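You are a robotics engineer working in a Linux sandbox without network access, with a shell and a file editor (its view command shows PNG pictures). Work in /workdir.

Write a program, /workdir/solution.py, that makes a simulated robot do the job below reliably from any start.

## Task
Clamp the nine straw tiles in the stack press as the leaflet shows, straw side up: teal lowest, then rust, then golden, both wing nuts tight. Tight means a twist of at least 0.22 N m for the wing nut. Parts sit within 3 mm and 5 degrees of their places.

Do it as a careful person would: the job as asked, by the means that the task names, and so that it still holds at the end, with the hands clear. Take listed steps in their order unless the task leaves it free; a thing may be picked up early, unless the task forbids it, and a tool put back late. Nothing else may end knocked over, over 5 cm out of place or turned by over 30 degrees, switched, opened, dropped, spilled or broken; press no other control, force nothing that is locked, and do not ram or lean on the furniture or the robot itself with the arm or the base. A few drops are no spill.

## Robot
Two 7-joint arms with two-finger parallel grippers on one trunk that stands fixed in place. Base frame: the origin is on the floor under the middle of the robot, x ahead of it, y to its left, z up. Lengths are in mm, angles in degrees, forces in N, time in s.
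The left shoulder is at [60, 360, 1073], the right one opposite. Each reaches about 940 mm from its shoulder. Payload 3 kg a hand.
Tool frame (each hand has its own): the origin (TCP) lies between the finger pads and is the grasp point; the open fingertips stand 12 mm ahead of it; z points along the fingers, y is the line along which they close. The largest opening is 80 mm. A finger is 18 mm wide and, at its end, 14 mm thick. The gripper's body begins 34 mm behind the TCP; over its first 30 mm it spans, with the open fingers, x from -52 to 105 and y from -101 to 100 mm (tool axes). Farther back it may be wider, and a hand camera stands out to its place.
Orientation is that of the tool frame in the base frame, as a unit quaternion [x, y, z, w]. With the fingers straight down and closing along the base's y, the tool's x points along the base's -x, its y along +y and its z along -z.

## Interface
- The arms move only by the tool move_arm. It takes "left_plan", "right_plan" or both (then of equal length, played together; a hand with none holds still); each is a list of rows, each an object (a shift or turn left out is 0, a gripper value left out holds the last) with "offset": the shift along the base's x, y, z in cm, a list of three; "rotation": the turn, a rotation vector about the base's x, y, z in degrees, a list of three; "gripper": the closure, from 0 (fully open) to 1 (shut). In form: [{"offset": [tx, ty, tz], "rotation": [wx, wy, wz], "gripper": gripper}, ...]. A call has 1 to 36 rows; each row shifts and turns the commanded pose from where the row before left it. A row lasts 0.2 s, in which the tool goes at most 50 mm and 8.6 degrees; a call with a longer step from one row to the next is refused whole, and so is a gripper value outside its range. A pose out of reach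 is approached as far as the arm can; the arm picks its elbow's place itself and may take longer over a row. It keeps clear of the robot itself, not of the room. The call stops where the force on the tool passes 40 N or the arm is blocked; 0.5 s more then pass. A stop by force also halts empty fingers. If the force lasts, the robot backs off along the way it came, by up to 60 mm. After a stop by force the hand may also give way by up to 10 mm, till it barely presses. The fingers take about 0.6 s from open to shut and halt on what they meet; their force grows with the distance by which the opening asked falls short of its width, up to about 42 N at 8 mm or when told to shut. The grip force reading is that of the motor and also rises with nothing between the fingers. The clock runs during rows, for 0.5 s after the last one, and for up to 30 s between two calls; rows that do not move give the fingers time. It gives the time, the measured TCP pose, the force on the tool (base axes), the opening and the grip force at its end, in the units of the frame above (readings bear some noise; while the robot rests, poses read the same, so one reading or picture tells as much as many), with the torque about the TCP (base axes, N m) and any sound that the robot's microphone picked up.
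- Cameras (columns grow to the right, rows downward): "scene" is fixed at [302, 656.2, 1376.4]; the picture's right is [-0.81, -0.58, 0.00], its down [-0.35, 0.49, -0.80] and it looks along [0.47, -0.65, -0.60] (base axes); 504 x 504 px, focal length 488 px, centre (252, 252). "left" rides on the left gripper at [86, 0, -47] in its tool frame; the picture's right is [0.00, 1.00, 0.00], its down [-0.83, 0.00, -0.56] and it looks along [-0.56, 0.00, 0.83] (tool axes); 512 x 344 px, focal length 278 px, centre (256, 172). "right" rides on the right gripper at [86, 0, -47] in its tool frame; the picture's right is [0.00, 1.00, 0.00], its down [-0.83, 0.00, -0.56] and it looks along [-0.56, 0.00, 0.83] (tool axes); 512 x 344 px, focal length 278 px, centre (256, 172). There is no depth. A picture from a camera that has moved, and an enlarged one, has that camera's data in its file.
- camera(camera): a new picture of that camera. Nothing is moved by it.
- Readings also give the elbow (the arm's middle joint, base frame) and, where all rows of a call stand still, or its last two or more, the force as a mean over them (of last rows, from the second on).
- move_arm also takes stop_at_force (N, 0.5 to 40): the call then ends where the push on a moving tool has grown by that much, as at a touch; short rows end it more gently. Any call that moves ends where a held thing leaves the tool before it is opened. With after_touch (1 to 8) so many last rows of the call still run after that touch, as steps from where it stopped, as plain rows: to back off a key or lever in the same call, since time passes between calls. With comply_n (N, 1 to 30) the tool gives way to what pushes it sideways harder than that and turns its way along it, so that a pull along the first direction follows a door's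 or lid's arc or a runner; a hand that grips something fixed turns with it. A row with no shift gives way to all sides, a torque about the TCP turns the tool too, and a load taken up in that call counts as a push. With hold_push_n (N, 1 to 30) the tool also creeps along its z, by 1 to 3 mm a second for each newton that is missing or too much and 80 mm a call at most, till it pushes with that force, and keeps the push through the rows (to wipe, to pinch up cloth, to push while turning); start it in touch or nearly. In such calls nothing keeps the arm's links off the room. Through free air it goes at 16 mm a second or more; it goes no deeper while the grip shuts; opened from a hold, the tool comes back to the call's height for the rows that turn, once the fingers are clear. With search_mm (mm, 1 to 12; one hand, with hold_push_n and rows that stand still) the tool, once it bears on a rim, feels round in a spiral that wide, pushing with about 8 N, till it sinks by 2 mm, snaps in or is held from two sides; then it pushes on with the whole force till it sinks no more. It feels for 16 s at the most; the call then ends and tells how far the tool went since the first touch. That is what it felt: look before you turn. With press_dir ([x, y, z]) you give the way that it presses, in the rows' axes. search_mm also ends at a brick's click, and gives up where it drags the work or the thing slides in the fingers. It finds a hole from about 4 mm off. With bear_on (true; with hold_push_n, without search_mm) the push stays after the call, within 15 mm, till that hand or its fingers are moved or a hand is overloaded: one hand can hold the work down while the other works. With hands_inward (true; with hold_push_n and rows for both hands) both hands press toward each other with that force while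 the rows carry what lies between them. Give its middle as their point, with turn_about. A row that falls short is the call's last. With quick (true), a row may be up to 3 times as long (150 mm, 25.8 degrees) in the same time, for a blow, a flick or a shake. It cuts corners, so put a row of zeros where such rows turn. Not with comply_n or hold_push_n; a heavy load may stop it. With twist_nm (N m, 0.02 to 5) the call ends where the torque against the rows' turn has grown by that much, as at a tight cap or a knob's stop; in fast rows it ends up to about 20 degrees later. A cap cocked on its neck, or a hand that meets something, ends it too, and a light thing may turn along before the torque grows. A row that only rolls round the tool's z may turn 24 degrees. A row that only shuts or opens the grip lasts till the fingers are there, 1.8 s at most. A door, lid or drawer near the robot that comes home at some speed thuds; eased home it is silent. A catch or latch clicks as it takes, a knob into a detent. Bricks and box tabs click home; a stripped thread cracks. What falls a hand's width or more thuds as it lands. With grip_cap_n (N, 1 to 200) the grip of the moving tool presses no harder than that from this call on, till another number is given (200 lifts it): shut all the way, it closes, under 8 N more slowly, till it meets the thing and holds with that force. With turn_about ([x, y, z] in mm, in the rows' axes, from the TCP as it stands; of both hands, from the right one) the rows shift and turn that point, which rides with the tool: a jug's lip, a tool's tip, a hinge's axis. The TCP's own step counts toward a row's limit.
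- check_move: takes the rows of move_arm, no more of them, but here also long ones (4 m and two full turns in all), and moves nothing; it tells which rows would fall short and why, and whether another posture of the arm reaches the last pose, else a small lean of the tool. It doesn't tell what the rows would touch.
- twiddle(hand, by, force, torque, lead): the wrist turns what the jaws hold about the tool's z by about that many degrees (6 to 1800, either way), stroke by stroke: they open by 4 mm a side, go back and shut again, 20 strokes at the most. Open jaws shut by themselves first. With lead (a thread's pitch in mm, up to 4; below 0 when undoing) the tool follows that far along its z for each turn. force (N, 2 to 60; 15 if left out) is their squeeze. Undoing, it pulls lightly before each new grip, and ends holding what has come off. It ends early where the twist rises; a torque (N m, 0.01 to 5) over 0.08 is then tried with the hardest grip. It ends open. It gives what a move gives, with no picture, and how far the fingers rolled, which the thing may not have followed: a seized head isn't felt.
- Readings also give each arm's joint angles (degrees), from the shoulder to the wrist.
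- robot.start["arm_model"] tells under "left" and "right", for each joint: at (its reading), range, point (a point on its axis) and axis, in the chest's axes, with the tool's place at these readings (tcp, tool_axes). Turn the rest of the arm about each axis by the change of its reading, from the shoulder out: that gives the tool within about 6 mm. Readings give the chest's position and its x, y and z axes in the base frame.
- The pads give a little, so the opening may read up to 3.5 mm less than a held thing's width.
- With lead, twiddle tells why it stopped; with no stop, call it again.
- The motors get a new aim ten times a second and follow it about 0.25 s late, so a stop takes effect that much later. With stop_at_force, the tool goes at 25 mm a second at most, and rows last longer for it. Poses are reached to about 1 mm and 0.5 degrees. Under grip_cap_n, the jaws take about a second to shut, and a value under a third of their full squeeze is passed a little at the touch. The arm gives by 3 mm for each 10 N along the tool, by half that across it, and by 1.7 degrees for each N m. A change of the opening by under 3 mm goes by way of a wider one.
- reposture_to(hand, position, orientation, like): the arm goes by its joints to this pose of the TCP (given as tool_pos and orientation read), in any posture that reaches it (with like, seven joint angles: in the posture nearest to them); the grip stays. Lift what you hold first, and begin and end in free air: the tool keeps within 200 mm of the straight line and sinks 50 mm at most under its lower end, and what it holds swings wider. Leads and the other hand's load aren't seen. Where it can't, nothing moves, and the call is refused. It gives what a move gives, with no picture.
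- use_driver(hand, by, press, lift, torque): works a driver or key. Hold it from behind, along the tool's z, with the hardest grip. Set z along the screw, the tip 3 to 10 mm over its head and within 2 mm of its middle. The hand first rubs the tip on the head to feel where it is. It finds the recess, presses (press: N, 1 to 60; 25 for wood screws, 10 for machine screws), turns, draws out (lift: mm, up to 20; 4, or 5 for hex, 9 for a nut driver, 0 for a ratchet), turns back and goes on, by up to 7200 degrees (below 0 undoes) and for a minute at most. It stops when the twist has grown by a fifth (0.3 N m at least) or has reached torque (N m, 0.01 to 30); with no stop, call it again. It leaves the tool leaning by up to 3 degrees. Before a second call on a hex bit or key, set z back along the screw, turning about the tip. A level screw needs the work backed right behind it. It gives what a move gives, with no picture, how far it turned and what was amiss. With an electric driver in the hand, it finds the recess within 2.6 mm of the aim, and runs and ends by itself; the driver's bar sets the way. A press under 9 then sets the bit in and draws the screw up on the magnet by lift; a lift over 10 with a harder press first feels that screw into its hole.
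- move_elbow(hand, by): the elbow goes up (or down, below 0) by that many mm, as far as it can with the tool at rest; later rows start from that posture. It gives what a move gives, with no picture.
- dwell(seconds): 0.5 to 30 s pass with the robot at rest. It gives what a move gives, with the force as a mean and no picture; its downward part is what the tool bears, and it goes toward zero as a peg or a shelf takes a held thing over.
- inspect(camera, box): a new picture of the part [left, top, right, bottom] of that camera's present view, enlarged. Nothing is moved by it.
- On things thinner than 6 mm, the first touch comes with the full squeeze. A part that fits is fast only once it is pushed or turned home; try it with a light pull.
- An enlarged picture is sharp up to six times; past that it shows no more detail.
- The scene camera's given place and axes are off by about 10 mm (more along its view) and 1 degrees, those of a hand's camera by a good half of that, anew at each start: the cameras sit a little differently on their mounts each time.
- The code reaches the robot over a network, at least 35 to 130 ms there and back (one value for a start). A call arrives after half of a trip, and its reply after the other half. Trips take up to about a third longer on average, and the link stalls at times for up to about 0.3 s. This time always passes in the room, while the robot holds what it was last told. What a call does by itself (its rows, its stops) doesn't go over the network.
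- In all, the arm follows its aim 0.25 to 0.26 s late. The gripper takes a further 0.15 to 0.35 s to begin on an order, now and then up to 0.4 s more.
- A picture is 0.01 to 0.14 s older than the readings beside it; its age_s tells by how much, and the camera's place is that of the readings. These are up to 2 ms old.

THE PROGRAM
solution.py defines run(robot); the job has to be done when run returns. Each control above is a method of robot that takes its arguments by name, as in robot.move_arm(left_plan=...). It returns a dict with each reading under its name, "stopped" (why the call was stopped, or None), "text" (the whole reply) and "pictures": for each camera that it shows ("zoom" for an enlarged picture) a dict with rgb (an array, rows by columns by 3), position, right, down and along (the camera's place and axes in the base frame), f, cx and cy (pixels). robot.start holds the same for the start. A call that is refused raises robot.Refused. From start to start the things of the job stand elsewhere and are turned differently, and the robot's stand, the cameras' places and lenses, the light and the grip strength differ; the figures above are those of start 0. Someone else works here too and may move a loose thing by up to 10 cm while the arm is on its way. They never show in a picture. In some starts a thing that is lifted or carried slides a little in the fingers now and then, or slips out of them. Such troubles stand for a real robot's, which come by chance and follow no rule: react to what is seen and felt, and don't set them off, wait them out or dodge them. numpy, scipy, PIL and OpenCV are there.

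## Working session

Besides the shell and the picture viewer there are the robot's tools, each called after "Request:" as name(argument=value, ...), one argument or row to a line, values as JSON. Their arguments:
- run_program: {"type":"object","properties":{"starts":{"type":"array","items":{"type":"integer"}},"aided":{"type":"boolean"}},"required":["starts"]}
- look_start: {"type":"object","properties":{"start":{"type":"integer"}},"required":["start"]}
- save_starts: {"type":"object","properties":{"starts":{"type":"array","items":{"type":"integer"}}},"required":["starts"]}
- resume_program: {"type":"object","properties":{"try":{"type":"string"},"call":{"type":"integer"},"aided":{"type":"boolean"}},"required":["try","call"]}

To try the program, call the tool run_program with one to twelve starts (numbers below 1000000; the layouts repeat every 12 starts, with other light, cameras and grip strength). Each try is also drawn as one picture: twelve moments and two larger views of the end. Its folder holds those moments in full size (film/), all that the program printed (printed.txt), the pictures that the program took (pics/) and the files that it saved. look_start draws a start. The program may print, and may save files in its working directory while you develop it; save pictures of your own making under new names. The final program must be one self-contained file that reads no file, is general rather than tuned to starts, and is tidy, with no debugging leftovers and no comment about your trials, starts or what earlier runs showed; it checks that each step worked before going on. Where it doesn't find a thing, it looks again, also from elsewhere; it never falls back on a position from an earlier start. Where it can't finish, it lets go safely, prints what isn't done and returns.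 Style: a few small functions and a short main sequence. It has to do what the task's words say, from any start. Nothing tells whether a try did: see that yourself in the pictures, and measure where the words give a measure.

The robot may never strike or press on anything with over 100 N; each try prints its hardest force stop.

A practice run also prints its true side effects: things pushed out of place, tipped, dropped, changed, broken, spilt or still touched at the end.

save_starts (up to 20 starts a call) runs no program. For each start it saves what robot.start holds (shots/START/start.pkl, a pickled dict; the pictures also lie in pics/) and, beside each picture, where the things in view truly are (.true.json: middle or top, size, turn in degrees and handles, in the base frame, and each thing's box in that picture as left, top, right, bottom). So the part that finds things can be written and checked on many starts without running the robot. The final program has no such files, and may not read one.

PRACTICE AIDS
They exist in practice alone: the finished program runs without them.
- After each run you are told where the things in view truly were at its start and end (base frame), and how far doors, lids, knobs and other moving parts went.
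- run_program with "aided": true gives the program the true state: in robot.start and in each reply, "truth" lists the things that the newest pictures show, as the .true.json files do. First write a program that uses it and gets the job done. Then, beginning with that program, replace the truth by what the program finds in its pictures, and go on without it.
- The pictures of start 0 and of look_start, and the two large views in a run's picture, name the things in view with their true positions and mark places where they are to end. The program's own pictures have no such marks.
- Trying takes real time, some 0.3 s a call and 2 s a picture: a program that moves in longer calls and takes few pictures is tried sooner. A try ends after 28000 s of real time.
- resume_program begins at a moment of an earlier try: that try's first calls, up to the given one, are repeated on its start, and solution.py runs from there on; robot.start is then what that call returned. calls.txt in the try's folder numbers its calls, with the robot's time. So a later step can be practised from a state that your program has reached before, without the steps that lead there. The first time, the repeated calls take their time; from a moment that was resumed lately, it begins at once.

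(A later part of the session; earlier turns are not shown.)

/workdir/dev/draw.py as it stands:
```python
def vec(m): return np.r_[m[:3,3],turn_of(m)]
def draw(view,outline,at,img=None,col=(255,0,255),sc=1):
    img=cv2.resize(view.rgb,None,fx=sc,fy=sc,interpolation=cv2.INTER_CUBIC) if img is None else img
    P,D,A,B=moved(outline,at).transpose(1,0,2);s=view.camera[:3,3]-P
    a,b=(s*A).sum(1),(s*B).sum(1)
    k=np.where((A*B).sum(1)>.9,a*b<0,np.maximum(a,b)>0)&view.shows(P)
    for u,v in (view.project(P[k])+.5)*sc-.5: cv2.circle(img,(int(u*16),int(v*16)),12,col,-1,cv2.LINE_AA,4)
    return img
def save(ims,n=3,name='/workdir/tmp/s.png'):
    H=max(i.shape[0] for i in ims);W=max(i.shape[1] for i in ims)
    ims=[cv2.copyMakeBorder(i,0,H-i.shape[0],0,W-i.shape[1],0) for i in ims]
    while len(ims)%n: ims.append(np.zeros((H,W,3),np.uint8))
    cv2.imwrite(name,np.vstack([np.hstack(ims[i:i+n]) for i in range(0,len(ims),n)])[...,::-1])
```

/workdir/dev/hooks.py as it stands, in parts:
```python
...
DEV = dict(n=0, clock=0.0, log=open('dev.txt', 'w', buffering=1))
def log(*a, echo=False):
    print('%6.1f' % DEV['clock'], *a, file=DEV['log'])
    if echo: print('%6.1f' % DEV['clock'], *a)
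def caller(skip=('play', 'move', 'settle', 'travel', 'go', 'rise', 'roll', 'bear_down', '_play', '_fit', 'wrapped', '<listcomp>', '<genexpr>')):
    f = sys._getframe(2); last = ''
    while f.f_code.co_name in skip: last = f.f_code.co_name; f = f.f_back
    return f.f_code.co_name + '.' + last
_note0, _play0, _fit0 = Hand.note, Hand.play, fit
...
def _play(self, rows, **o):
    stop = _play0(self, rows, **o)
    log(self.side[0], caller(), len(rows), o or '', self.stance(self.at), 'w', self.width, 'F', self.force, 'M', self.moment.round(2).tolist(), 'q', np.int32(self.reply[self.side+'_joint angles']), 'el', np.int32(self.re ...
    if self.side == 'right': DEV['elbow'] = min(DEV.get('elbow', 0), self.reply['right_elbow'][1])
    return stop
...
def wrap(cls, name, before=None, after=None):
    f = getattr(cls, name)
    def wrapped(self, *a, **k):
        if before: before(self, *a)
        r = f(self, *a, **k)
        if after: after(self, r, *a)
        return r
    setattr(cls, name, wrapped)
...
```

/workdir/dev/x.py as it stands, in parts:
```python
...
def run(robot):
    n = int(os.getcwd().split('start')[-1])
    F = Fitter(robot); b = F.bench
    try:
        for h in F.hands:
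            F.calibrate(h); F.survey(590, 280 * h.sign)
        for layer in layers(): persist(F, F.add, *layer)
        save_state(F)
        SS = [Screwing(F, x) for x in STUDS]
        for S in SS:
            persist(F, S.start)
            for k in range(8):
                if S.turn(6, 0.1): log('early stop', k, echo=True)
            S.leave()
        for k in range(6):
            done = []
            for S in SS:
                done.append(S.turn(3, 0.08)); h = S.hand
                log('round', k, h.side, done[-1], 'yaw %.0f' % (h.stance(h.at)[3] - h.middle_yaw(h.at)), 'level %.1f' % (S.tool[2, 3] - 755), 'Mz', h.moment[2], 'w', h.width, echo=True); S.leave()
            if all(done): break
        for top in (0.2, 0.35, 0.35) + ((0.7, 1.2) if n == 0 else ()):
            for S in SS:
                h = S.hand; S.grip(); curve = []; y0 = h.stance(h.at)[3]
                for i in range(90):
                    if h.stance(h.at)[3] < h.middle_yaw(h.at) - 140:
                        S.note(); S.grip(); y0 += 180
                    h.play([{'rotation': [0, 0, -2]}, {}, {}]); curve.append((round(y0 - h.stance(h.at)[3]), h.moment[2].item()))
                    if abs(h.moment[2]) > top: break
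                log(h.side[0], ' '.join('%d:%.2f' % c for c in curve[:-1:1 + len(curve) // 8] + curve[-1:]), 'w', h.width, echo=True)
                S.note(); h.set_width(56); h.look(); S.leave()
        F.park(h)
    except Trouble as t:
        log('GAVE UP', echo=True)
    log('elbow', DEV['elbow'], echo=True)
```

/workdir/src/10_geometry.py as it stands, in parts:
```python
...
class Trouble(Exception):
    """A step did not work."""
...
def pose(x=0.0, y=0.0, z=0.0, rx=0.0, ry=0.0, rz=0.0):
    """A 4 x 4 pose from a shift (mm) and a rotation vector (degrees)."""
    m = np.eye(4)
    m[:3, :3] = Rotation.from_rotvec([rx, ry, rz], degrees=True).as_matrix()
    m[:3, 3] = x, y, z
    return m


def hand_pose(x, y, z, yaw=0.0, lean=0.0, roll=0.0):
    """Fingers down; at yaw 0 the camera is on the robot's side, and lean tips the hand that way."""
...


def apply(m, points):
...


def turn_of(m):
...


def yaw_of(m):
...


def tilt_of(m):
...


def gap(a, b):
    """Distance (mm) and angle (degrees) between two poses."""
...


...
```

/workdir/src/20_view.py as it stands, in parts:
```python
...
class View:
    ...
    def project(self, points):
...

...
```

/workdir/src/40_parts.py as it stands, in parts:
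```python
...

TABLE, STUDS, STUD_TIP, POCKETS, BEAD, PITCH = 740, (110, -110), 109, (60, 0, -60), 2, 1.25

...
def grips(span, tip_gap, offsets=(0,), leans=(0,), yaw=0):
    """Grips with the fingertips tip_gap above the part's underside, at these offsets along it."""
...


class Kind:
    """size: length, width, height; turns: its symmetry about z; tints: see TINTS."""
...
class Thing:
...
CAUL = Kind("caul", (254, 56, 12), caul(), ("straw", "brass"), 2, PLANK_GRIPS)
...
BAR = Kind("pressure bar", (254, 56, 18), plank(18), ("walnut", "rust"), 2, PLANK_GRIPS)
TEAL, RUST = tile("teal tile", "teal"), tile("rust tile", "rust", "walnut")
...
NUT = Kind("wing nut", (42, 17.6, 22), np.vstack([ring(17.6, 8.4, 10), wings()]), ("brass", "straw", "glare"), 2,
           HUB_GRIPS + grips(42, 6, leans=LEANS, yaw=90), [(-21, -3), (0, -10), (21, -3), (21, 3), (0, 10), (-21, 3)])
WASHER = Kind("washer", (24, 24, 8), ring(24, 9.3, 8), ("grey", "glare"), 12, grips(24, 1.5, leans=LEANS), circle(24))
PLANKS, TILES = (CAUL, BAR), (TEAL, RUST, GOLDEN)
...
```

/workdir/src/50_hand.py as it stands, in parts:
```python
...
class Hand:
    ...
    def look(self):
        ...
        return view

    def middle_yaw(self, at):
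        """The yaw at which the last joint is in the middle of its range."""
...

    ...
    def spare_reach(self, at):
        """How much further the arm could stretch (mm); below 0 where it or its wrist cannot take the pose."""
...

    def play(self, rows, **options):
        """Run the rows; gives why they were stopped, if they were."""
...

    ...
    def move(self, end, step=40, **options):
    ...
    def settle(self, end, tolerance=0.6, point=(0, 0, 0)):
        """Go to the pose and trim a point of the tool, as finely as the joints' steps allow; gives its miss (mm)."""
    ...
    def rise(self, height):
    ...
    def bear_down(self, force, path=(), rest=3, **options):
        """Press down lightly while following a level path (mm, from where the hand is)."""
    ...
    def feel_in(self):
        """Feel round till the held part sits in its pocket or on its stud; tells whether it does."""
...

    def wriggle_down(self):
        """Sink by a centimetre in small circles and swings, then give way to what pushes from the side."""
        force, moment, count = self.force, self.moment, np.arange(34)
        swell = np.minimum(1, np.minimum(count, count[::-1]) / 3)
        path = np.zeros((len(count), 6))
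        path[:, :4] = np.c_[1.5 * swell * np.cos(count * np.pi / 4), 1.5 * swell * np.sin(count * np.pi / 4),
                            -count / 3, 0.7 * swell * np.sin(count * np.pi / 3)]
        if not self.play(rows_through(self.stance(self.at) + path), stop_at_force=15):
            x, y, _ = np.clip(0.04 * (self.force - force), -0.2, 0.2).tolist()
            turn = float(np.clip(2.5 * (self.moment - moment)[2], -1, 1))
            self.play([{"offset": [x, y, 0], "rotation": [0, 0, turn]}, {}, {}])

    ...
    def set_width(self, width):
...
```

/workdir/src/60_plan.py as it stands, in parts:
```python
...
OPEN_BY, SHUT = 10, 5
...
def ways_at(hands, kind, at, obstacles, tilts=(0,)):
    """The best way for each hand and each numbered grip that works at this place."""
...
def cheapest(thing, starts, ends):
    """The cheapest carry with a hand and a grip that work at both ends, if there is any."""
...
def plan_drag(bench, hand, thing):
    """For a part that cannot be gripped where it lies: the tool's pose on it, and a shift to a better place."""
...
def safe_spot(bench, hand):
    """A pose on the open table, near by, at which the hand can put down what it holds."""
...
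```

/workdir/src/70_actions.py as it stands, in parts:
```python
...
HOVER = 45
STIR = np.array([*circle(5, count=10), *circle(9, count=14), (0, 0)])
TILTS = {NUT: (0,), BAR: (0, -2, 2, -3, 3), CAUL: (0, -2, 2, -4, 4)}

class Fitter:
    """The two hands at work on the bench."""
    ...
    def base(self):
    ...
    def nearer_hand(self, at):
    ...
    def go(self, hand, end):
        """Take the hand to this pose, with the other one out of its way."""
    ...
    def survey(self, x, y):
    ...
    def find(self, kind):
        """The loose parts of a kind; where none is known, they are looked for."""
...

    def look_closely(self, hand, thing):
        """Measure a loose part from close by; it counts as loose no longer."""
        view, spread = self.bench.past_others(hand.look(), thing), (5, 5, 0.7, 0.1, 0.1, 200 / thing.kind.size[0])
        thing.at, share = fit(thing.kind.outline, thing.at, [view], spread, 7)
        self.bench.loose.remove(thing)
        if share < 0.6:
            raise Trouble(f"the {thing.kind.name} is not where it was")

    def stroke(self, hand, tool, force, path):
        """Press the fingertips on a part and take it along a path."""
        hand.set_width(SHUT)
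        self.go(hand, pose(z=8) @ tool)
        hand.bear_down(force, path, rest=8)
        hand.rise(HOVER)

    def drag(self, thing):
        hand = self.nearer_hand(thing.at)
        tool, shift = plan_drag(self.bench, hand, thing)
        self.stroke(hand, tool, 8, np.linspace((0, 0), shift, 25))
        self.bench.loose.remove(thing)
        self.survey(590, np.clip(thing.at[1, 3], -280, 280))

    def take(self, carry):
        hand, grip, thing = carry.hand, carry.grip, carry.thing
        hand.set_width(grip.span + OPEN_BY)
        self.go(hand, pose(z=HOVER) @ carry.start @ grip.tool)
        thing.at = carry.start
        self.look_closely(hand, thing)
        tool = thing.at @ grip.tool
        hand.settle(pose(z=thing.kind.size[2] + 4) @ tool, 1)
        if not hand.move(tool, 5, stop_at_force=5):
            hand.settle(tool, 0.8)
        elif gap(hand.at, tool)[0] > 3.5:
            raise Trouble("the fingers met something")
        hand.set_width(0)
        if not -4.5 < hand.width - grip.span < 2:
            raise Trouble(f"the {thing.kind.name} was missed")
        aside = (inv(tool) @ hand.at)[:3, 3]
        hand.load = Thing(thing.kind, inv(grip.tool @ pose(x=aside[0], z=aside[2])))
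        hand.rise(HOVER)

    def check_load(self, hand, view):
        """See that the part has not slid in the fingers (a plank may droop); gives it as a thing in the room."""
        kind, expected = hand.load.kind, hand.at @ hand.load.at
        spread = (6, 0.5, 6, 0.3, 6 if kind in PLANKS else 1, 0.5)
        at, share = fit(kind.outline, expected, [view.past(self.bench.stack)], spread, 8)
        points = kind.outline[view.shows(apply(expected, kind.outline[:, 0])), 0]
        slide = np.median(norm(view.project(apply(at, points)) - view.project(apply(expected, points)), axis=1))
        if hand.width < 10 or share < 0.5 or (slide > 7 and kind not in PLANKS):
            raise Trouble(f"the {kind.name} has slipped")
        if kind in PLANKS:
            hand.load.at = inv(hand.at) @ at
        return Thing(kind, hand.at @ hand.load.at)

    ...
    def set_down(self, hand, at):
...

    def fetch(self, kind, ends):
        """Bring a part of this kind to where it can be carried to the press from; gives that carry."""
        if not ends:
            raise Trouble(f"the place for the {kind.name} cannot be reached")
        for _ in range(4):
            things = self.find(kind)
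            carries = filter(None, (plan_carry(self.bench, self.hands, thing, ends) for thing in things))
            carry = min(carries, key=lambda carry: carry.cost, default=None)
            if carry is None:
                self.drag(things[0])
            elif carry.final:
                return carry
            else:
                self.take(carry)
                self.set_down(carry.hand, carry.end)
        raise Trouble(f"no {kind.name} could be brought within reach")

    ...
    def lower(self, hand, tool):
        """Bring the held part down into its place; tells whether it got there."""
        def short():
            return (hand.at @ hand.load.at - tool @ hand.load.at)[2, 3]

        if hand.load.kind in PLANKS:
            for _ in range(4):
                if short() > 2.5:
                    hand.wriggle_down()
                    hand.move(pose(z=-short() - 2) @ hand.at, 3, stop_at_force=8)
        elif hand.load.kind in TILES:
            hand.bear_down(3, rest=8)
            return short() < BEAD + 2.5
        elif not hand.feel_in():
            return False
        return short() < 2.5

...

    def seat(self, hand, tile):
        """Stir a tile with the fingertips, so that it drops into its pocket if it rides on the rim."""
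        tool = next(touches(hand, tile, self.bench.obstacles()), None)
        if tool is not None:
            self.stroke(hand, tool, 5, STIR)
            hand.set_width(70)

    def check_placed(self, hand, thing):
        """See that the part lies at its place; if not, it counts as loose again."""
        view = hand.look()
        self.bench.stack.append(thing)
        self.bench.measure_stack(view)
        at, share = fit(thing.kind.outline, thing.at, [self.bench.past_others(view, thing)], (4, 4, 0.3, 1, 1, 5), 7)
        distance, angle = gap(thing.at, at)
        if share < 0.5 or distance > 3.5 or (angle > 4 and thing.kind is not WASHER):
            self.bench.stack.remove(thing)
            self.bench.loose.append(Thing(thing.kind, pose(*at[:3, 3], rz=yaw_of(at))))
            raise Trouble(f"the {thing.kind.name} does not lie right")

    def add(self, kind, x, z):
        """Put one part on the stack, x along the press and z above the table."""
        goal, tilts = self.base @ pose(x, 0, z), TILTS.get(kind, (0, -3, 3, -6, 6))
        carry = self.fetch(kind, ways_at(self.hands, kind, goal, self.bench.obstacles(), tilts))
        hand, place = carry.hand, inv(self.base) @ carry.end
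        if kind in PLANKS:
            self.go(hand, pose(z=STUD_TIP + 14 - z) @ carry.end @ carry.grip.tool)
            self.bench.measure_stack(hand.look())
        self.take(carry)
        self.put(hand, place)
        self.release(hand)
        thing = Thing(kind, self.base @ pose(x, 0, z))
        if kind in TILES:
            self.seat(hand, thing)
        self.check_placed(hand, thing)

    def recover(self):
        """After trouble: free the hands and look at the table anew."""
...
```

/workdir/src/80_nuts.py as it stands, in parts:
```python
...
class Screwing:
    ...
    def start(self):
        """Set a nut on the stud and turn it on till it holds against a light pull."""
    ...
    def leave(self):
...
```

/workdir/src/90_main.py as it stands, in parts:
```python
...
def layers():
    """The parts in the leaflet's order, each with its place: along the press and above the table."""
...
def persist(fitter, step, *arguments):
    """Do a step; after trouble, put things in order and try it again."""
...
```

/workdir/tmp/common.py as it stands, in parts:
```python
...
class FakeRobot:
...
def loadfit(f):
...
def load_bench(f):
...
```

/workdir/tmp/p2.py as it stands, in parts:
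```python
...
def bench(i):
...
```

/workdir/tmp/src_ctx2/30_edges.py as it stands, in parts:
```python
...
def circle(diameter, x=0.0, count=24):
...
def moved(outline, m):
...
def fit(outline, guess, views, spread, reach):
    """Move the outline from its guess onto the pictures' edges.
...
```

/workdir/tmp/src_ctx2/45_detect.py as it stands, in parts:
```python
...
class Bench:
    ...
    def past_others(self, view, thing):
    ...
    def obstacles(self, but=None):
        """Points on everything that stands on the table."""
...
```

```bash
cd /workdir
cat > tmp/q1.py <<'EOF'
exec(open('/workdir/tmp/common.py').read())
import re
F=Fitter(FakeRobot(0));R=[]
for f in glob.glob('runs/01[67]_*/dev.txt'):
  for l in open(f):
    m=re.match(r'\s*[\d.]+ ([lr]) \S+ \d+ (?:\{.*\})? ?\[([^]]*)\] w .* q \[([^]]*)\] el \[([^]]*)\]',l)
    if m:
      h=F.left if m[1]=='l' else F.right;s=np.array(m[2].split(),float);q=np.array(m[3].split(),float);at=hand_pose(*s)
      x,y,z=apply(inv(at),h.shoulder);w=apply(at,[0,0,-207])-h.shoulder
      R.append((h.sign,s[3]-h.middle_yaw(at),q[6],tilt_of(at@pose(rx=180)),q[5],q[4],(np.degrees(np.arctan2(y,x))-45*-h.sign+180)%360-180,h.spare_reach(at),q[3]))
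R=np.array(R);print(len(R))
for sg in (1,-1):
  for lo,hi in((0,5),(5,15),(15,25),(25,50)):
    r=R[(R[:,0]==sg)&(R[:,3]>=lo)&(R[:,3]<hi)]
    if len(r): print(sg,lo,len(r),'q7+twist',np.percentile(r[:,2]+r[:,1],[0,10,50,90,100]).round(),'alt',np.percentile((r[:,2]+r[:,6]+180)%360-180,[0,10,50,90,100]).round(),'q7',r[:,2].min(),r[:,2].max(),'q6',r[:,4].min())
print([ (j['range']) for j in FakeRobot(0).start['arm_model']['right']['joints']] if 'joints' in FakeRobot(0).start['arm_model']['right'] else FakeRobot(0).start['arm_model']['right']['range'])
EOF
python3 tmp/q1.py
cat > tmp/p4.py <<'EOF'
exec(open('/workdir/tmp/common.py').read())
from itertools import permutations
for s in map(int,sys.argv[1:]):
    b=load_bench(f'runs/011_start{s}/state_22_60.pkl');F=Fitter(FakeRobot(s));F.bench=b;b.loose=[];base=b.stack[:1];out=[]
    for z in (22,44):
      def c(x,others):
        b.stack=base+[Thing(TEAL,F.base@pose(o,0,z)) for o in others]+([Thing(CAUL,F.base@pose(0,0,32))] if z>22 else [])
        W=ways_at(F.hands,TEAL,F.base@pose(x,0,z),b.obstacles())
        return '/'.join(f"{min([w.cost+TEAL.grips[n].cost for (h,n),w in W.items() if h is H],default=99):.0f}" for H in F.hands)
      out.append(f'z{z}: mid first {c(0,[])} later {c(0,[60])} | L {c(60,[])} later {c(60,[0])} | R {c(-60,[])} later {c(-60,[0])}')
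    print(s,'  '.join(out),flush=True)
EOF
(python3 tmp/p4.py 0 1 2 3 4 5 > tmp/a.txt & python3 tmp/p4.py 6 7 8 9 10 11 > tmp/b.txt; wait); cat tmp/a.txt tmp/b.txt
```

```text
4407
1 0 1043 q7+twist [-328. -214.  -64.  133.  221.] alt [-176. -122.  -12.  144.  179.] q7 -182.0 86.0 q6 20.0
1 5 81 q7+twist [-304. -300. -102.  -44.  227.] alt [-136. -135.  -74.   60.  138.] q7 -169.0 86.0 q6 37.0
1 15 40 q7+twist [-150. -149.   85.  226.  227.] alt [-145. -144. -137.  126.  126.] q7 -86.0 85.0 q6 23.0
1 25 5 q7+twist [-286. -285. -240. -239. -239.] alt [ 74.  75. 119. 120. 120.] q7 -151.0 -104.0 q6 -20.0
-1 0 1698 q7+twist [-68. -46. -37. -29. -19.] alt [-68. -46. -37. -29. -19.] q7 -164.0 54.0 q6 17.0
-1 5 774 q7+twist [-58. -52. -44. -30. -22.] alt [-54. -50. -42. -31. -25.] q7 -182.0 95.0 q6 15.0
-1 15 511 q7+twist [-77. -58. -49. -19.  24.] alt [-64. -56. -46. -24.  10.] q7 -183.0 109.0 q6 -10.0
-1 25 255 q7+twist [-78. -59. -51. -17.  25.] alt [-65. -49. -43. -19.  11.] q7 -169.0 111.0 q6 -11.0
[[-164.0, 164.0], [-99.0, 99.0], [-164.0, 164.0], [6.0, 174.0], [-164.0, 164.0], [-33.0, 179.0], [-209.0, 119.0]]
0 z22: mid first 13/13 later 99/99 | L 12/12 later 12/12 | R 16/9 later 16/9  z44: mid first 13/13 later 99/16 | L 4/10 later 4/10 | R 14/4 later 14/4
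1 z22: mid first 13/13 later 99/20 | L 9/13 later 9/13 | R 11/10 later 11/10  z44: mid first 13/13 later 16/16 | L 4/11 later 4/11 | R 10/4 later 10/4
2 z22: mid first 13/13 later 99/14 | L 12/9 later 12/9 | R 15/9 later 15/9  z44: mid first 13/12 later 99/12 | L 4/8 later 4/8 | R 13/4 later 13/4
3 z22: mid first 13/11 later 99/11 | L 16/8 later 99/8 | R 16/9 later 99/9  z44: mid first 13/9 later 99/9 | L 13/8 later 13/8 | R 16/4 later 99/4
4 z22: mid first 13/13 later 99/99 | L 16/16 later 19/99 | R 99/16 later 99/99  z44: mid first 13/13 later 99/99 | L 5/16 later 5/99 | R 23/12 later 99/12
5 z22: mid first 13/13 later 99/99 | L 16/11 later 22/11 | R 16/9 later 99/9  z44: mid first 13/13 later 99/16 | L 8/10 later 8/10 | R 16/4 later 99/4
6 z22: mid first 13/8 later 99/8 | L 10/9 later 10/9 | R 15/9 later 15/9  z44: mid first 13/7 later 99/7 | L 4/8 later 4/8 | R 14/4 later 14/4
7 z22: mid first 13/7 later 13/7 | L 9/8 later 9/8 | R 9/9 later 9/9  z44: mid first 11/6 later 11/6 | L 4/8 later 4/8 | R 8/4 later 8/4
8 z22: mid first 13/12 later 99/12 | L 16/8 later 99/8 | R 16/9 later 99/9  z44: mid first 13/10 later 99/10 | L 12/8 later 12/8 | R 16/4 later 99/4
9 z22: mid first 13/13 later 99/18 | L 16/9 later 16/9 | R 16/9 later 99/9  z44: mid first 13/13 later 99/14 | L 6/9 later 6/9 | R 16/4 later 26/4
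10 z22: mid first 13/13 later 13/99 | L 9/14 later 9/14 | R 9/11 later 9/11  z44: mid first 11/13 later 11/99 | L 4/13 later 4/13 | R 8/4 later 8/4
11 z22: mid first 13/13 later 18/20 | L 9/13 later 9/13 | R 9/10 later 9/10  z44: mid first 13/13 later 13/16 | L 4/11 later 4/11 | R 9/4 later 9/4
```

```bash
cd /workdir && f(){ sed 's/ q \[.*el \[[^]]*\]//; s/stopped in row/row/; s/ F \[.*M \[[^]]*\]//' | cut -c1-170; }; for d in runs/01[167]_start*; do grep -q 'left the tool' $d/dev.txt && { echo $d; grep -B2 'left the tool' $d/dev.txt | f | head -n 8; }; done; grep -B7 -m1 'has slipped' runs/016_start0/dev.txt | f; echo; grep -B7 -m1 'has slipped' runs/016_start11/dev.txt | f
```

```text
runs/016_start0
2028.3 r take.settle 3  [ 779.1 -209.1  755.6   65.5    0.2   -0.1] w 26.8 
2030.1 r set_width. 4  [ 780.  -208.6  755.5   65.5    0.3    0. ] w 15.9 
2032.4 r take.rise 6  [ 779.6 -208.5  800.2   65.5    0.3    0. ] w 0.2 row 6 (right hand): the held thing left the tool; the commanded pose is now the measured one
runs/016_start11
2751.1 r take.settle 3  [ 689.7 -149.8  754.6   75.7   -0.    -0.2] w 26.5 
2752.9 r set_width. 4  [ 689.7 -149.7  754.5   75.7   -0.    -0.2] w 16.1 
2755.0 r take.rise 6  [ 690.6 -150.2  799.1   75.7   -0.    -0.2] w 0.0 row 6 (right hand): the held thing left the tool; the commanded pose is now the measured one
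runs/017_start10
 147.1 l take.settle 3  [ 673.8 -165.9  756.  -183.3  -10.3   -0. ] w 57.9 
 148.9 l set_width. 4  [ 673.8 -165.9  755.9 -183.3  -10.3   -0. ] w 47.3 
 151.1 l take.rise 6  [ 673.2 -166.   800.1 -183.3  -10.5   -0. ] w 0.0 row 6 (left hand): the held thing left the tool; the commanded pose is now the measured one
--
 478.8 r take.settle 3  [ 737.3 -177.6  757.7   93.6   24.8   -0. ] w 58.6 
 480.6 r set_width. 4  [ 737.2 -177.6  757.5   93.6   24.8   -0. ] w 47.5 
 483.1 r take.rise 6  [ 736.8 -177.4  802.    93.6   24.8   -0. ] w 0.0 row 6 (right hand): the held thing left the tool; the commanded pose is now the measured one
2025.0 r take.settle 3  [ 780.2 -209.   780.8   65.5   -0.1    0.4] w 26.8 
2027.2 r take.move 8 {'stop_at_force': 5} [ 780.2 -207.4  757.    65.5    0.3    0. ] w 26.8 
2028.3 r take.settle 3  [ 779.1 -209.1  755.6   65.5    0.2   -0.1] w 26.8 
2030.1 r set_width. 4  [ 780.  -208.6  755.5   65.5    0.3    0. ] w 15.9 
2032.4 r take.rise 6  [ 779.6 -208.5  800.2   65.5    0.3    0. ] w 0.2 row 6 (right hand): the held thing left the tool; the commanded pose is now the measured one
2037.4 r aim.go 20  [ 771.3 -117.9  911.6  153.8   -0.2   -0.2] w 0.2 
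2037.4   fit 129 check_load. change [5.07, 0.03, 1.75, -0.01, 0.09, -0.03] share 0.40 at [ 766.4 -117.7  898.4   -0.2    0.4  176.2]
2037.4 TROUBLE the wing nut has slipped

2747.8 r take.settle 3  [ 689.9 -149.3  781.3   75.2   -0.    -0. ] w 26.5 
2749.9 r take.move 8 {'stop_at_force': 5} [ 688.3 -149.5  754.8   75.7   -0.    -0. ] w 26.5 
2751.1 r take.settle 3  [ 689.7 -149.8  754.6   75.7   -0.    -0.2] w 26.5 
2752.9 r set_width. 4  [ 689.7 -149.7  754.5   75.7   -0.    -0.2] w 16.1 
2755.0 r take.rise 6  [ 690.6 -150.2  799.1   75.7   -0.    -0.2] w 0.0 row 6 (right hand): the held thing left the tool; the commanded pose is now the measured one
2759.6 r aim.go 19  [ 783.7 -106.   906.6  154.3   -0.    -0. ] w 0.0 
2759.6   fit 168 check_load. change [3.24, -0.0, 0.83, -0.01, 0.12, -0.01] share 0.31 at [ 780.2 -105.7  893.    -0.2   -0.   176.8]
2759.6 TROUBLE the wing nut has slipped
```

```bash
cd /workdir
python3 - <<'EOF'
exec(open('/workdir/tmp/common.py').read())
ims=[]
for s,k in ((0,2),(11,1)):
    fs=sorted(glob.glob(f'runs/016_start{s}/fit*.pkl'))[-k:]
    for f in fs:
        o,g,vs,sp,re,at,sh,who=loadfit(f);v=vs[0];c=v.project(apply(g,[0,0,8])).astype(int);print(f,who,sh,vec(at),vec(g))
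        p=np.pad(v.rgb,((70,70),(70,70),(0,0)));ims.append(cv2.resize(p[c[1]:c[1]+140,c[0]:c[0]+140],None,fx=3,fy=3,interpolation=cv2.INTER_CUBIC))
cv2.imwrite('tmp/s.png',np.hstack(ims)[...,::-1])
EOF
```

```text
runs/016_start0/fit133.pkl look_closely. 0.5126582278481012 [ 807.83 -206.98  739.93   -0.01   -0.     95.84] [ 808.15 -208.88  739.89   -0.     -0.    100.24]
runs/016_start0/fit134.pkl look_closely. 0.5632911392405063 [ 808.14 -206.56  739.91   -0.     -0.     93.58] [ 807.08 -207.94  739.88   -0.     -0.     98.9 ]
runs/016_start11/fit169.pkl look_closely. 0.47468354430379744 [ 663.1  -150.04  740.07    0.     -0.     37.41] [ 667.38 -150.37  740.02    0.     -0.     39.18]
```

View /workdir/tmp/s.png

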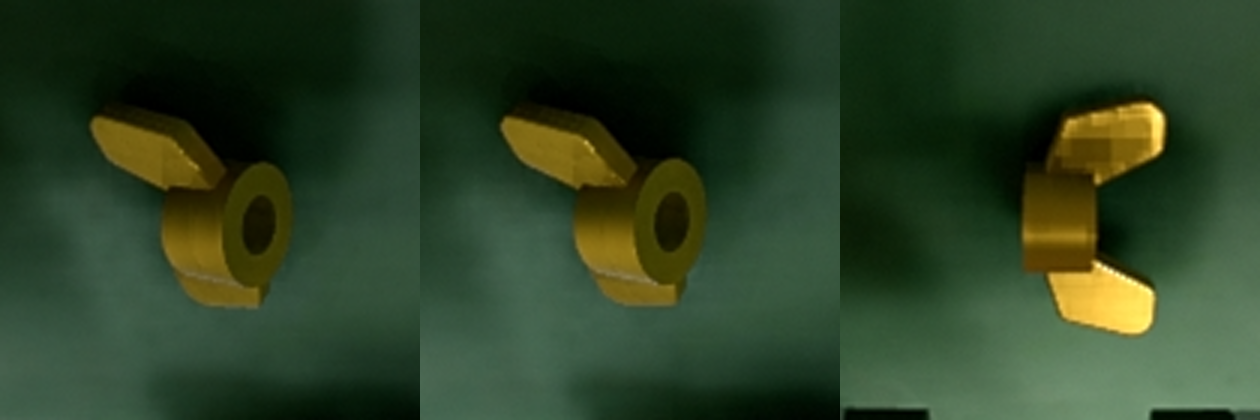

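```bash
cd /workdir && python3 - <<'EOF'
p='src/40_parts.py';s=open(p).read()
s=s.replace("(110, -110), 109, (60, 0, -60)","(110, -110), 109, (0, 60, -60)")
s=s.replace('''WASHER = Kind(''','''TOPPLED = [Kind("toppled wing nut", (42, 22, 17), moved(NUT.outline, pose(y=-11, z=8, ry=roll) @ pose(rx=-90)), (), 1,
                grips(41, 0.5, leans=[-40], yaw=90) + grips(41, 0.5, leans=[25], yaw=-90)) for roll in (20, -20)]
NEARLY_UPRIGHT = pose(y=-11, z=8, rx=-70)  # a nut that is set down in this pose of a toppled one falls on its foot
WASHER = Kind(''')
open(p,'w').write(s)

p='src/50_hand.py';s=open(p).read()
s=s.replace('''    def wriggle_down(self):''','''    def walled_in(self, way):
        """Whether the held tile meets a wall on both sides, along this level direction; it ends at the wall ahead."""
        pushes = []
        for shift in (-3.5, 7):
            self.bear_down(4, np.linspace((0, 0), shift * way, 7), rest=0)
            pushes.append(self.force[:2] @ way)
        walled = pushes[0] - pushes[1] > 9
        self.bear_down(4, [way * (0.15 * pushes[1] if walled else -3.5)], rest=0)
        return walled

    def seat(self):
        """Stir the held tile till it sits in its pocket, against the wall at its lowest edge; tells whether it does."""
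        ways = [axis[:2] * (1 if axis[2] < 0 else -1) for axis in (self.at @ self.load.at)[:3, :2].T]
        for width in (3.6, 5, 6.4):
            self.bear_down(4, [*circle(width - 1.2, count=9), *circle(width, count=11), (0, 0)], rest=7)
            if all(self.walled_in(way) for way in ways):
                return True
        return False

    def wriggle_down(self):''')
open(p,'w').write(s)

p='src/70_actions.py';s=open(p).read()
s=s.replace("STIR = np.array([*circle(5, count=10), *circle(9, count=14), (0, 0)])\n","")
a=s.index("    def look_closely");b=s.index("    def check_load")
s=s[:a]+'''    def look_closely(self, hand, thing):
        """Measure a loose part from close by; a nut may turn out to have toppled."""
        view, fits = self.bench.past_others(hand.look(), thing), []
        guesses = [(thing.kind, 0)] + list(product(TOPPLED, (0, 180))) * (thing.kind is NUT)
        for kind, turn in guesses:
            spread = (7, 7, 0.7, 0.1, 0.1, 25) if kind.size[0] == 42 else (5, 5, 0.7, 0.1, 0.1, 200 / kind.size[0])
            fits.append((kind, *fit(kind.outline, thing.at @ pose(rz=turn), [view], spread, 7)))
        thing.kind, thing.at, share = max(fits, key=lambda found: found[2])
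        if share < 0.6:
            self.bench.loose.remove(thing)
            raise Trouble(f"the {thing.kind.name} is not where it was")

    def drag(self, thing):
        """Draw a part over the table with the fingertips."""
        hand = self.nearer_hand(thing.at)
        tool, shift = plan_drag(self.bench, hand, thing)
        hand.set_width(SHUT)
        self.go(hand, pose(z=10) @ tool)
        hand.bear_down(8, np.linspace((0, 0), shift, 25), rest=8)
        hand.rise(HOVER)
        self.bench.loose.remove(thing)
        self.survey(590, np.clip(thing.at[1, 3], -280, 280))

    def take(self, carry):
        hand, grip, thing, kind = carry.hand, carry.grip, carry.thing, carry.thing.kind
        hand.set_width(grip.span + OPEN_BY)
        self.go(hand, pose(z=HOVER) @ carry.start @ grip.tool)
        thing.at = carry.start
        self.look_closely(hand, thing)
        if thing.kind is not kind:
            self.put_aside(thing)
            raise Trouble(f"the {kind.name} had toppled")
        self.bench.loose.remove(thing)
        tool = thing.at @ grip.tool
        hand.settle(pose(z=kind.size[2] + 4) @ tool, 1)
        if not hand.move(tool, 5, stop_at_force=5):
            hand.settle(tool, 0.8)
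        elif gap(hand.at, tool)[0] > 3.5:
            raise Trouble("the fingers met something")
        hand.set_width(0)
        if not -4.5 < hand.width - grip.span < 2:
            raise Trouble(f"the {kind.name} was missed")
        aside = (inv(tool) @ hand.at)[:3, 3]
        hand.load = Thing(kind, inv(grip.tool @ pose(x=aside[0], z=aside[2])))
        hand.rise(HOVER)
        if hand.width < 10:
            raise Trouble(f"the {kind.name} has slipped out")

'''+s[b:]
s=s.replace('''    def fetch(self''','''    def put_aside(self, thing):
        """Take a part that lies wrongly and set it upright on the open table."""
        ways = ways_at(self.hands, thing.kind, thing.at, self.bench.obstacles(thing), TILTS.get(thing.kind, (0,)))
        carry = cheapest(thing, ways, ways)
        if carry is None:
            return self.drag(thing)
        self.take(carry)
        if thing.kind in TOPPLED:
            carry.hand.load = Thing(NUT, carry.hand.load.at @ NEARLY_UPRIGHT)
        self.set_down(carry.hand, safe_spot(self.bench, carry.hand))

    def fetch(self''')
s=s.replace("TILTS = {NUT: (0,), BAR: (0, -2, 2, -3, 3), CAUL: (0, -2, 2, -4, 4)}","TILTS = {BAR: (0, -2, 2, -3, 3), CAUL: (0, -2, 2, -4, 4), **{kind: (0, -3, 3, -6, 6) for kind in (*TILES, WASHER)}}")
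s=s.replace('''        elif hand.load.kind in TILES:
            hand.bear_down(3, rest=8)
            return short() < BEAD + 2.5
        elif not hand.feel_in():''','''        elif not (hand.seat() if hand.load.kind in TILES else hand.feel_in()):''')
a=s.index("    def seat(self");b=s.index("    def check_placed")
s=s[:a]+s[b:]
s=s.replace('''        goal, tilts = self.base @ pose(x, 0, z), TILTS.get(kind, (0, -3, 3, -6, 6))
        carry = self.fetch(kind, ways_at(self.hands, kind, goal, self.bench.obstacles(), tilts))''','''        for stray in [thing for thing in self.bench.loose if thing.at[2, 3] > TABLE + 10]:
            self.put_aside(stray)
        goal = self.base @ pose(x, 0, z)
        carry = self.fetch(kind, ways_at(self.hands, kind, goal, self.bench.obstacles(), TILTS[kind]))''')
s=s.replace('''        thing = Thing(kind, self.base @ pose(x, 0, z))
        if kind in TILES:
            self.seat(hand, thing)
        self.check_placed(hand, thing)
''','''        self.check_placed(hand, Thing(kind, self.base @ pose(x, 0, z)))
''')
open(p,'w').write(s)

p='dev/hooks.py';s=open(p).read()
s=s.replace("    stop = _play0(self, rows, **o)\n","    t0 = time.time()\n    stop = _play0(self, rows, **o)\n    if time.time() - t0 > 15: log('SLOW', round(time.time() - t0), caller())\n")
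s=s.replace("'wrapped', ","'wrapped', 'set_width', ")
s+='''wrap(Hand, 'walled_in', None, lambda h, r, way: log('walled', r))
def truth_of(F, h, name, place):
    T = h.robot.camera(camera=h.side).get('truth', [])
    T = [t for t in T if name in t['name']]
    if not T: return None
    t = min(T, key=lambda t: norm(np.array(t['centre']) - place)); return np.array(t['centre']) - place, t['yaw'], t['tilt']
'''
open(p,'w').write(s)

s=open('dev/x.py').read()
s='''
def topple(F):
    for k in range(5):
        def step():
            things = F.find(NUT); thing = min(things, key=lambda t: norm(t.at[:2, 3] - DEV.get('xy', (600, 0))))
            ways = {key: w for key, w in ways_at(F.hands, NUT, thing.at, F.bench.obstacles(thing)).items() if key[1] < 2}
            c = cheapest(thing, ways, ways)
            if c is None: DEV['xy'] = (600, 200 * (-1) ** k); F.put_aside(thing); raise Trouble('no hub grip')
            F.take(c); h = c.hand
            if k == 4: return
            h.play([{'rotation': [5, 5 * (-1) ** k, 0]}] * (k + 1)); DEV['xy'] = h.at[:2, 3]
            h.set_width(40); h.load = None; log('dropped', k, echo=True)
        persist(F, step); F.recover()
'''+s[s.index("def run"):]
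s=s.replace("        for layer in layers()","        if n >= 120: return topple(F)\n        for layer in layers()")
s=s.replace("done.append(S.turn(3, 0.08))","log('T', time.strftime('%X')); done.append(S.turn(6 if n % 2 else 3, 0.08))")
s=s.replace("""'w', h.width, echo=True); S.leave()""","""'w', h.width); S.leave()""")
s=s.replace("""+ curve[-1:]), 'w', h.width, echo=True)""","""+ curve[-1:]), 'w', h.width)""")
open('dev/x.py','w').write(s)
EOF
dev/build.sh dev/hooks.py dev/x.py; python3 - <<'EOF'
exec(open('/workdir/tmp/common.py').read())
ims=[]
for f in sorted(glob.glob('runs/016_start0/fit*.pkl'))[-3:]+sorted(glob.glob('runs/016_start11/fit*.pkl'))[-1:]+[f for f in sorted(glob.glob('runs/01[67]_start[034]/fit*.pkl'))[::3] if len(pickle.load(open(f,'rb'))[0])==len(NUT.outline)][:14]:
    o,g,vs,sp,re,at,sh,who=loadfit(f)
    if not who.startswith('look'): continue
    R=[(k,*fit(k.outline,g@pose(rz=t),vs,(7,7,.7,.1,.1,25),7)) for k,t in [(NUT,0)]+list(product(TOPPLED,(0,180)))]
    print(f,[round(r[2],2) for r in R]);k,at,sh=max(R,key=lambda r:r[2])
    if k is not NUT:
        c=(3*vs[0].project(at[:3,3])).astype(int);im=np.pad(draw(vs[0],k.outline,at,sc=3),((180,180),(180,180),(0,0)));ims.append(im[c[1]:c[1]+360,c[0]:c[0]+360])
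cv2.imwrite('tmp/s.png',np.hstack(ims)[...,::-1])
EOF
```

```text
1241 solution.py
runs/016_start0/fit132.pkl [np.float64(0.51), np.float64(0.46), np.float64(0.38), np.float64(0.39), np.float64(0.52)]
runs/016_start0/fit133.pkl [np.float64(0.45), np.float64(0.42), np.float64(0.41), np.float64(0.37), np.float64(0.53)]
runs/016_start0/fit134.pkl [np.float64(0.51), np.float64(0.53), np.float64(0.48), np.float64(0.39), np.float64(0.5)]
runs/016_start11/fit169.pkl [np.float64(0.44), np.float64(0.59), np.float64(0.58), np.float64(0.56), np.float64(0.6)]
runs/016_start0/fit121.pkl [np.float64(0.84), np.float64(0.52), np.float64(0.41), np.float64(0.46), np.float64(0.57)]
runs/016_start0/fit130.pkl [np.float64(0.39), np.float64(0.39), np.float64(0.44), np.float64(0.44), np.float64(0.52)]
runs/016_start0/fit133.pkl [np.float64(0.45), np.float64(0.42), np.float64(0.41), np.float64(0.37), np.float64(0.53)]
runs/016_start3/fit083.pkl [np.float64(0.8), np.float64(0.54), np.float64(0.46), np.float64(0.48), np.float64(0.52)]
runs/016_start3/fit086.pkl [np.float64(0.91), np.float64(0.57), np.float64(0.55), np.float64(0.61), np.float64(0.54)]
runs/016_start3/fit101.pkl [np.float64(0.87), np.float64(0.45), np.float64(0.5), np.float64(0.4), np.float64(0.52)]
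runs/016_start3/fit122.pkl [np.float64(0.87), np.float64(0.52), np.float64(0.5), np.float64(0.47), np.float64(0.52)]
```

View /workdir/tmp/s.png

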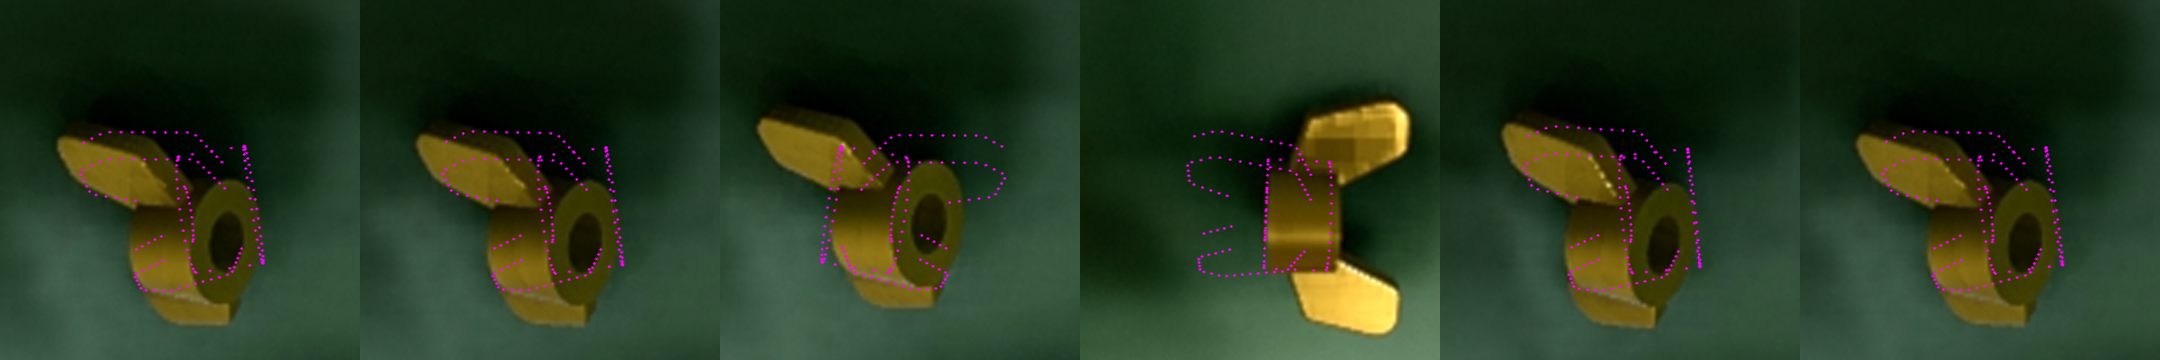

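```bash
cd /workdir && python3 - <<'EOF'
exec(open('/workdir/tmp/common.py').read())
ims=[]
for f in ['runs/016_start0/fit130.pkl','runs/016_start0/fit134.pkl','runs/016_start11/fit169.pkl']:
    o,g,vs,sp,re,at,sh,who=loadfit(f);t0=time.time()
    R=[]
    for j,k in enumerate(TOPPLED):
      for t in range(0,360,30):
        at,sh=fit(k.outline,g@pose(rz=t),vs,(8,8,.7,.1,.1,18),9);at,sh=fit(k.outline,at,vs,(2,2,1,6,6,6),3);R.append((round(float(sh),2),j,t,at))
    R.sort(key=lambda r:-r[0]);print(f,[r[:3] for r in R[:5]],vec(R[0][3]),turn_of(pose(rz=-yaw_of(R[0][3]))@R[0][3]),time.time()-t0);_,j,_,at=R[0];k=TOPPLED[j]
    c=(3*vs[0].project(at[:3,3])).astype(int);im=np.pad(draw(vs[0],k.outline,at,sc=3),((180,180),(180,180),(0,0)));ims.append(im[c[1]:c[1]+360,c[0]:c[0]+360])
cv2.imwrite('tmp/s.png',np.hstack(ims)[...,::-1])
EOF
```

```text
runs/016_start0/fit130.pkl [(0.63, 1, 240), (0.62, 0, 60), (0.6, 0, 90), (0.58, 1, 60), (0.58, 1, 90)] [ 803.89 -210.07  739.71   -0.63    5.23    3.73] [-0.46  5.25  0.02] 4.790101766586304
runs/016_start0/fit134.pkl [(0.65, 1, 120), (0.6, 0, 30), (0.6, 0, 60), (0.56, 0, 90), (0.56, 1, 60)] [ 808.92 -209.59  739.68   -8.41    1.71 -159.99] [-2.21 -5.63 -0.11] 4.188461542129517
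runs/016_start11/fit169.pkl [(0.71, 1, 120), (0.68, 1, 210), (0.67, 1, 0), (0.67, 1, 30), (0.67, 1, 90)] [ 660.88 -153.48  739.53   10.08    2.56  152.94] [ 3.52 -6.7   0.21] 4.6877524852752686
```

View /workdir/tmp/s.png

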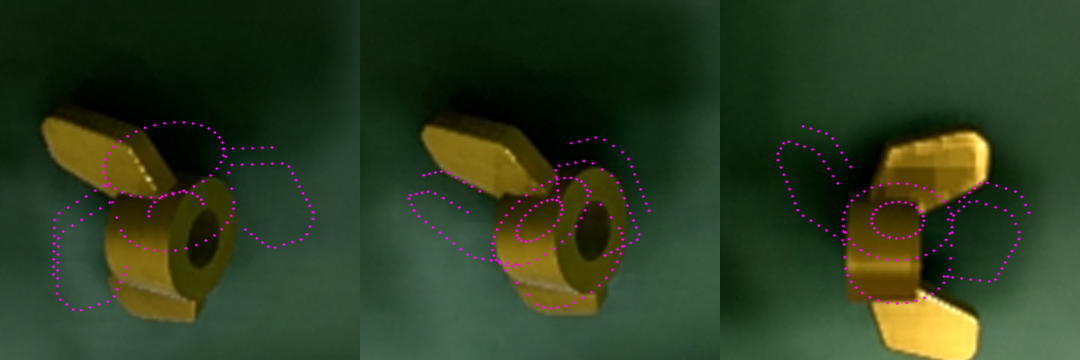

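```bash
cd /workdir && cat > tmp/n1.py <<'EOF'
exec(open('/workdir/tmp/common.py').read())
from scipy.optimize import minimize
W=np.array([(8.5, 3), (17.5, 6), (20.8, 17.5), (18.8, 21.5), (13, 21.5), (6, 10.5)])
wing=np.array([(x,y,z) for x,z in W for y in(-2.2,2.2)])
SOL=[np.array([(x,y,z) for x,y in circle(17.6) for z in(0,10)]),wing,wing*[-1,1,1]]
def sil(v,at,shape):
    m=np.zeros(shape,np.uint8)
    for s in SOL: cv2.fillConvexPoly(m,cv2.convexHull(np.int32(v.project(apply(at,s))*16)),1,shift=4)
    return m>0
ims=[]
for f in ['runs/016_start0/fit130.pkl','runs/016_start0/fit134.pkl','runs/016_start11/fit169.pkl']:
    o,g,vs,sp,re,at,sh,who=loadfit(f);v=vs[0]
    L=np.log(v.rgb+8.);d=L[...,0]-L[...,2];m=d>np.median(d)+.5
    n,lab=cv2.connectedComponents(np.uint8(m));c=v.project(apply(g,[0,0,8])).astype(int);m=lab==np.bincount(lab[c[1]-15:c[1]+15,c[0]-15:c[0]+15].ravel())[1:].argmax()+1
    def P(p):
        R=pose(rz=p[2])@pose(rx=p[4])@pose(ry=p[3])@pose(y=-11)@pose(rx=-90)
        return pose(g[0,3]+p[0],g[1,3]+p[1],740-apply(R,np.vstack(SOL))[:,2].min()-.5)@R
    def cost(p): s=sil(v,P(p),m.shape);return 1-(s&m).sum()/(s|m).sum()
    R=sorted((cost([x,y,a,r,0]),x,y,a,r) for a in range(0,360,20) for r in(-20,20) for x in(-6,0,6) for y in(-6,0,6))
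    res=sorted(((lambda r:(r.fun,*r.x))(minimize(cost,[*r[1:],0],method='Nelder-Mead',options=dict(initial_simplex=np.array([*r[1:],0])+np.vstack([np.zeros(5),np.diag([3,3,12,12,12])]),maxfev=400))) for r in R[:8]))
    print(np.array(res[:3]),P(res[0][1:])@[0,0,11,1])
    im=v.rgb.copy();s=sil(v,P(res[0][1:]),m.shape);im[s&~m]=(255,0,255);im[m&~s]=(0,255,255)
    ims.append(cv2.resize(np.pad(im,((70,70),(70,70),(0,0)))[c[1]:c[1]+140,c[0]:c[0]+140],None,fx=2,fy=2))
cv2.imwrite('tmp/s.png',np.hstack(ims)[...,::-1])
EOF
python3 tmp/n1.py
```

```text
[[  0.06   4.84  -0.33 282.68   2.25 -32.92]
 [  0.06   4.81  -0.49 282.34   1.57 -34.14]
 [  0.06   4.59  -0.6  282.98   2.   -35.14]] [ 810.39 -208.61  747.67    1.  ]
[[  0.06   3.27   0.24 280.94   0.78 -30.41]
 [  0.06   3.55  -0.62 282.71   2.02 -31.75]
 [  0.06   3.29  -0.12 280.96   0.54 -33.52]] [ 810.35 -207.7   746.93    1.  ]
[[  0.06  -5.92   3.57  57.42 -17.91  -7.24]
 [  0.06  -5.55   3.98  57.92 -16.04  -6.87]
 [  0.06  -6.11   3.48  56.86 -18.16  -7.92]] [ 661.46 -146.8   748.74    1.  ]
```

View /workdir/tmp/s.png

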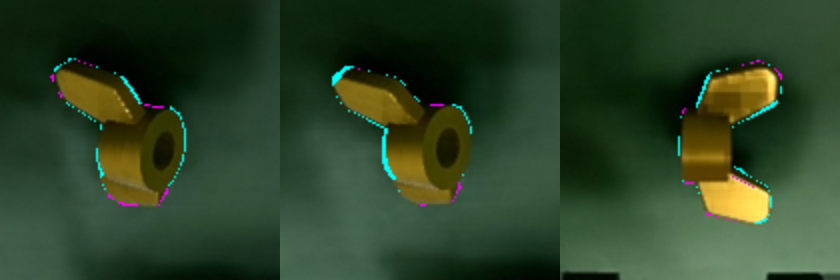

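```bash
cd /workdir
cat > tmp/q1.py <<'EOF'
exec(open('/workdir/tmp/common.py').read())
import re
F=Fitter(FakeRobot(0));R=[];N=[]
def bend(h,at):
    x,y,z=apply(inv(at),h.shoulder);
    out=at[:3,3]-h.shoulder;out[2]=0;out/=norm(out)
    lean=np.arctan2(at[:3,2]@out,-at[2,2])
    w=at[:3,3]-207*at[:3,2]-h.shoulder
    r,hh=w@out-88*np.cos(lean),w[2]-88*np.sin(lean);d=min(np.hypot(r,hh),719)
    return 90+np.degrees(np.arctan2(hh,r)-np.arccos((393**2+d*d-327**2)/(2*393*d))-lean)
for f in glob.glob('runs/01[67]_*/dev.txt'):
  for l in open(f):
    m=re.match(r'\s*[\d.]+ ([lr]) (\S+) \d+ (?:\{.*\})? ?\[([^]]*)\] w .* q \[([^]]*)\] el \[([^]]*)\]',l)
    if m:
      h=F.left if m[1]=='l' else F.right;s=np.array(m[3].split(),float);q=np.array(m[4].split(),float);at=hand_pose(*s);el=np.array(m[5].split(),float)
      R.append((bend(h,at),q[5],q[4],el[1]*h.sign,*s,h.sign));N.append(f[5:-8]+' '+l[:6]+m[2])
R=np.array(R)
for lo in range(-50,90,15):
    r=R[(R[:,0]>=lo)&(R[:,0]<lo+15)]
    if len(r): print(lo,len(r),'q6-bend',np.percentile(r[:,1]-r[:,0],[0,50,100]).round(),'|q5|max',abs(r[:,2]).max(),'elbow out',np.percentile(r[:,3],[50,100]))
seen=set()
for i in np.argsort(-R[:,3]):
    k=tuple((R[i,4:6]/40).round())
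    if R[i,-1]<0 and k not in seen and len(seen)<7: seen.add(k);print(N[i],R[i,:-1].round())
EOF
python3 tmp/q1.py
```

```text
-5 30 q6-bend [-15.  -8.   5.] |q5|max 73.0 elbow out [271.5 337. ]
10 66 q6-bend [-12.  -7.  -4.] |q5|max 54.0 elbow out [348.5 423. ]
25 329 q6-bend [-13. -10.   1.] |q5|max 63.0 elbow out [305. 464.]
40 857 q6-bend [-13. -11.   0.] |q5|max 42.0 elbow out [315. 506.]
55 1375 q6-bend [-13. -10.  -1.] |q5|max 44.0 elbow out [296. 509.]
70 1743 q6-bend [-13. -12.  -4.] |q5|max 44.0 elbow out [256. 405.]
85 7 q6-bend [-12. -10.  -9.] |q5|max 31.0 elbow out [254. 345.]
017_start8  681.6park.travel [  55.   51.  -35.  509.  402. -359.  962.    0.    0.    0.]
016_start11  130.0take.rise [  54.   46.    2.  449.  761. -328.  802.   92.   25.   -0.]
017_start4  264.7take.go [  58.   51.  -35.  442.  839. -388.  879.  172.  -10.    0.]
016_start0  168.9take.go [  55.   49.  -35.  428.  757. -299.  800.   87.   -0.    0.]
017_start0  370.7take.settle [  17.   10.   11.  423.  658. -236.  772.   66.   25.   -0.]
016_start3  176.1take.rise [  51.   43.  -28.  422.  725. -310.  801.  183.    0.   -0.]
016_start3  814.0take.rise [  50.   39.  -18.  418.  739. -433.  801.  110.   -5.    0.]
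```

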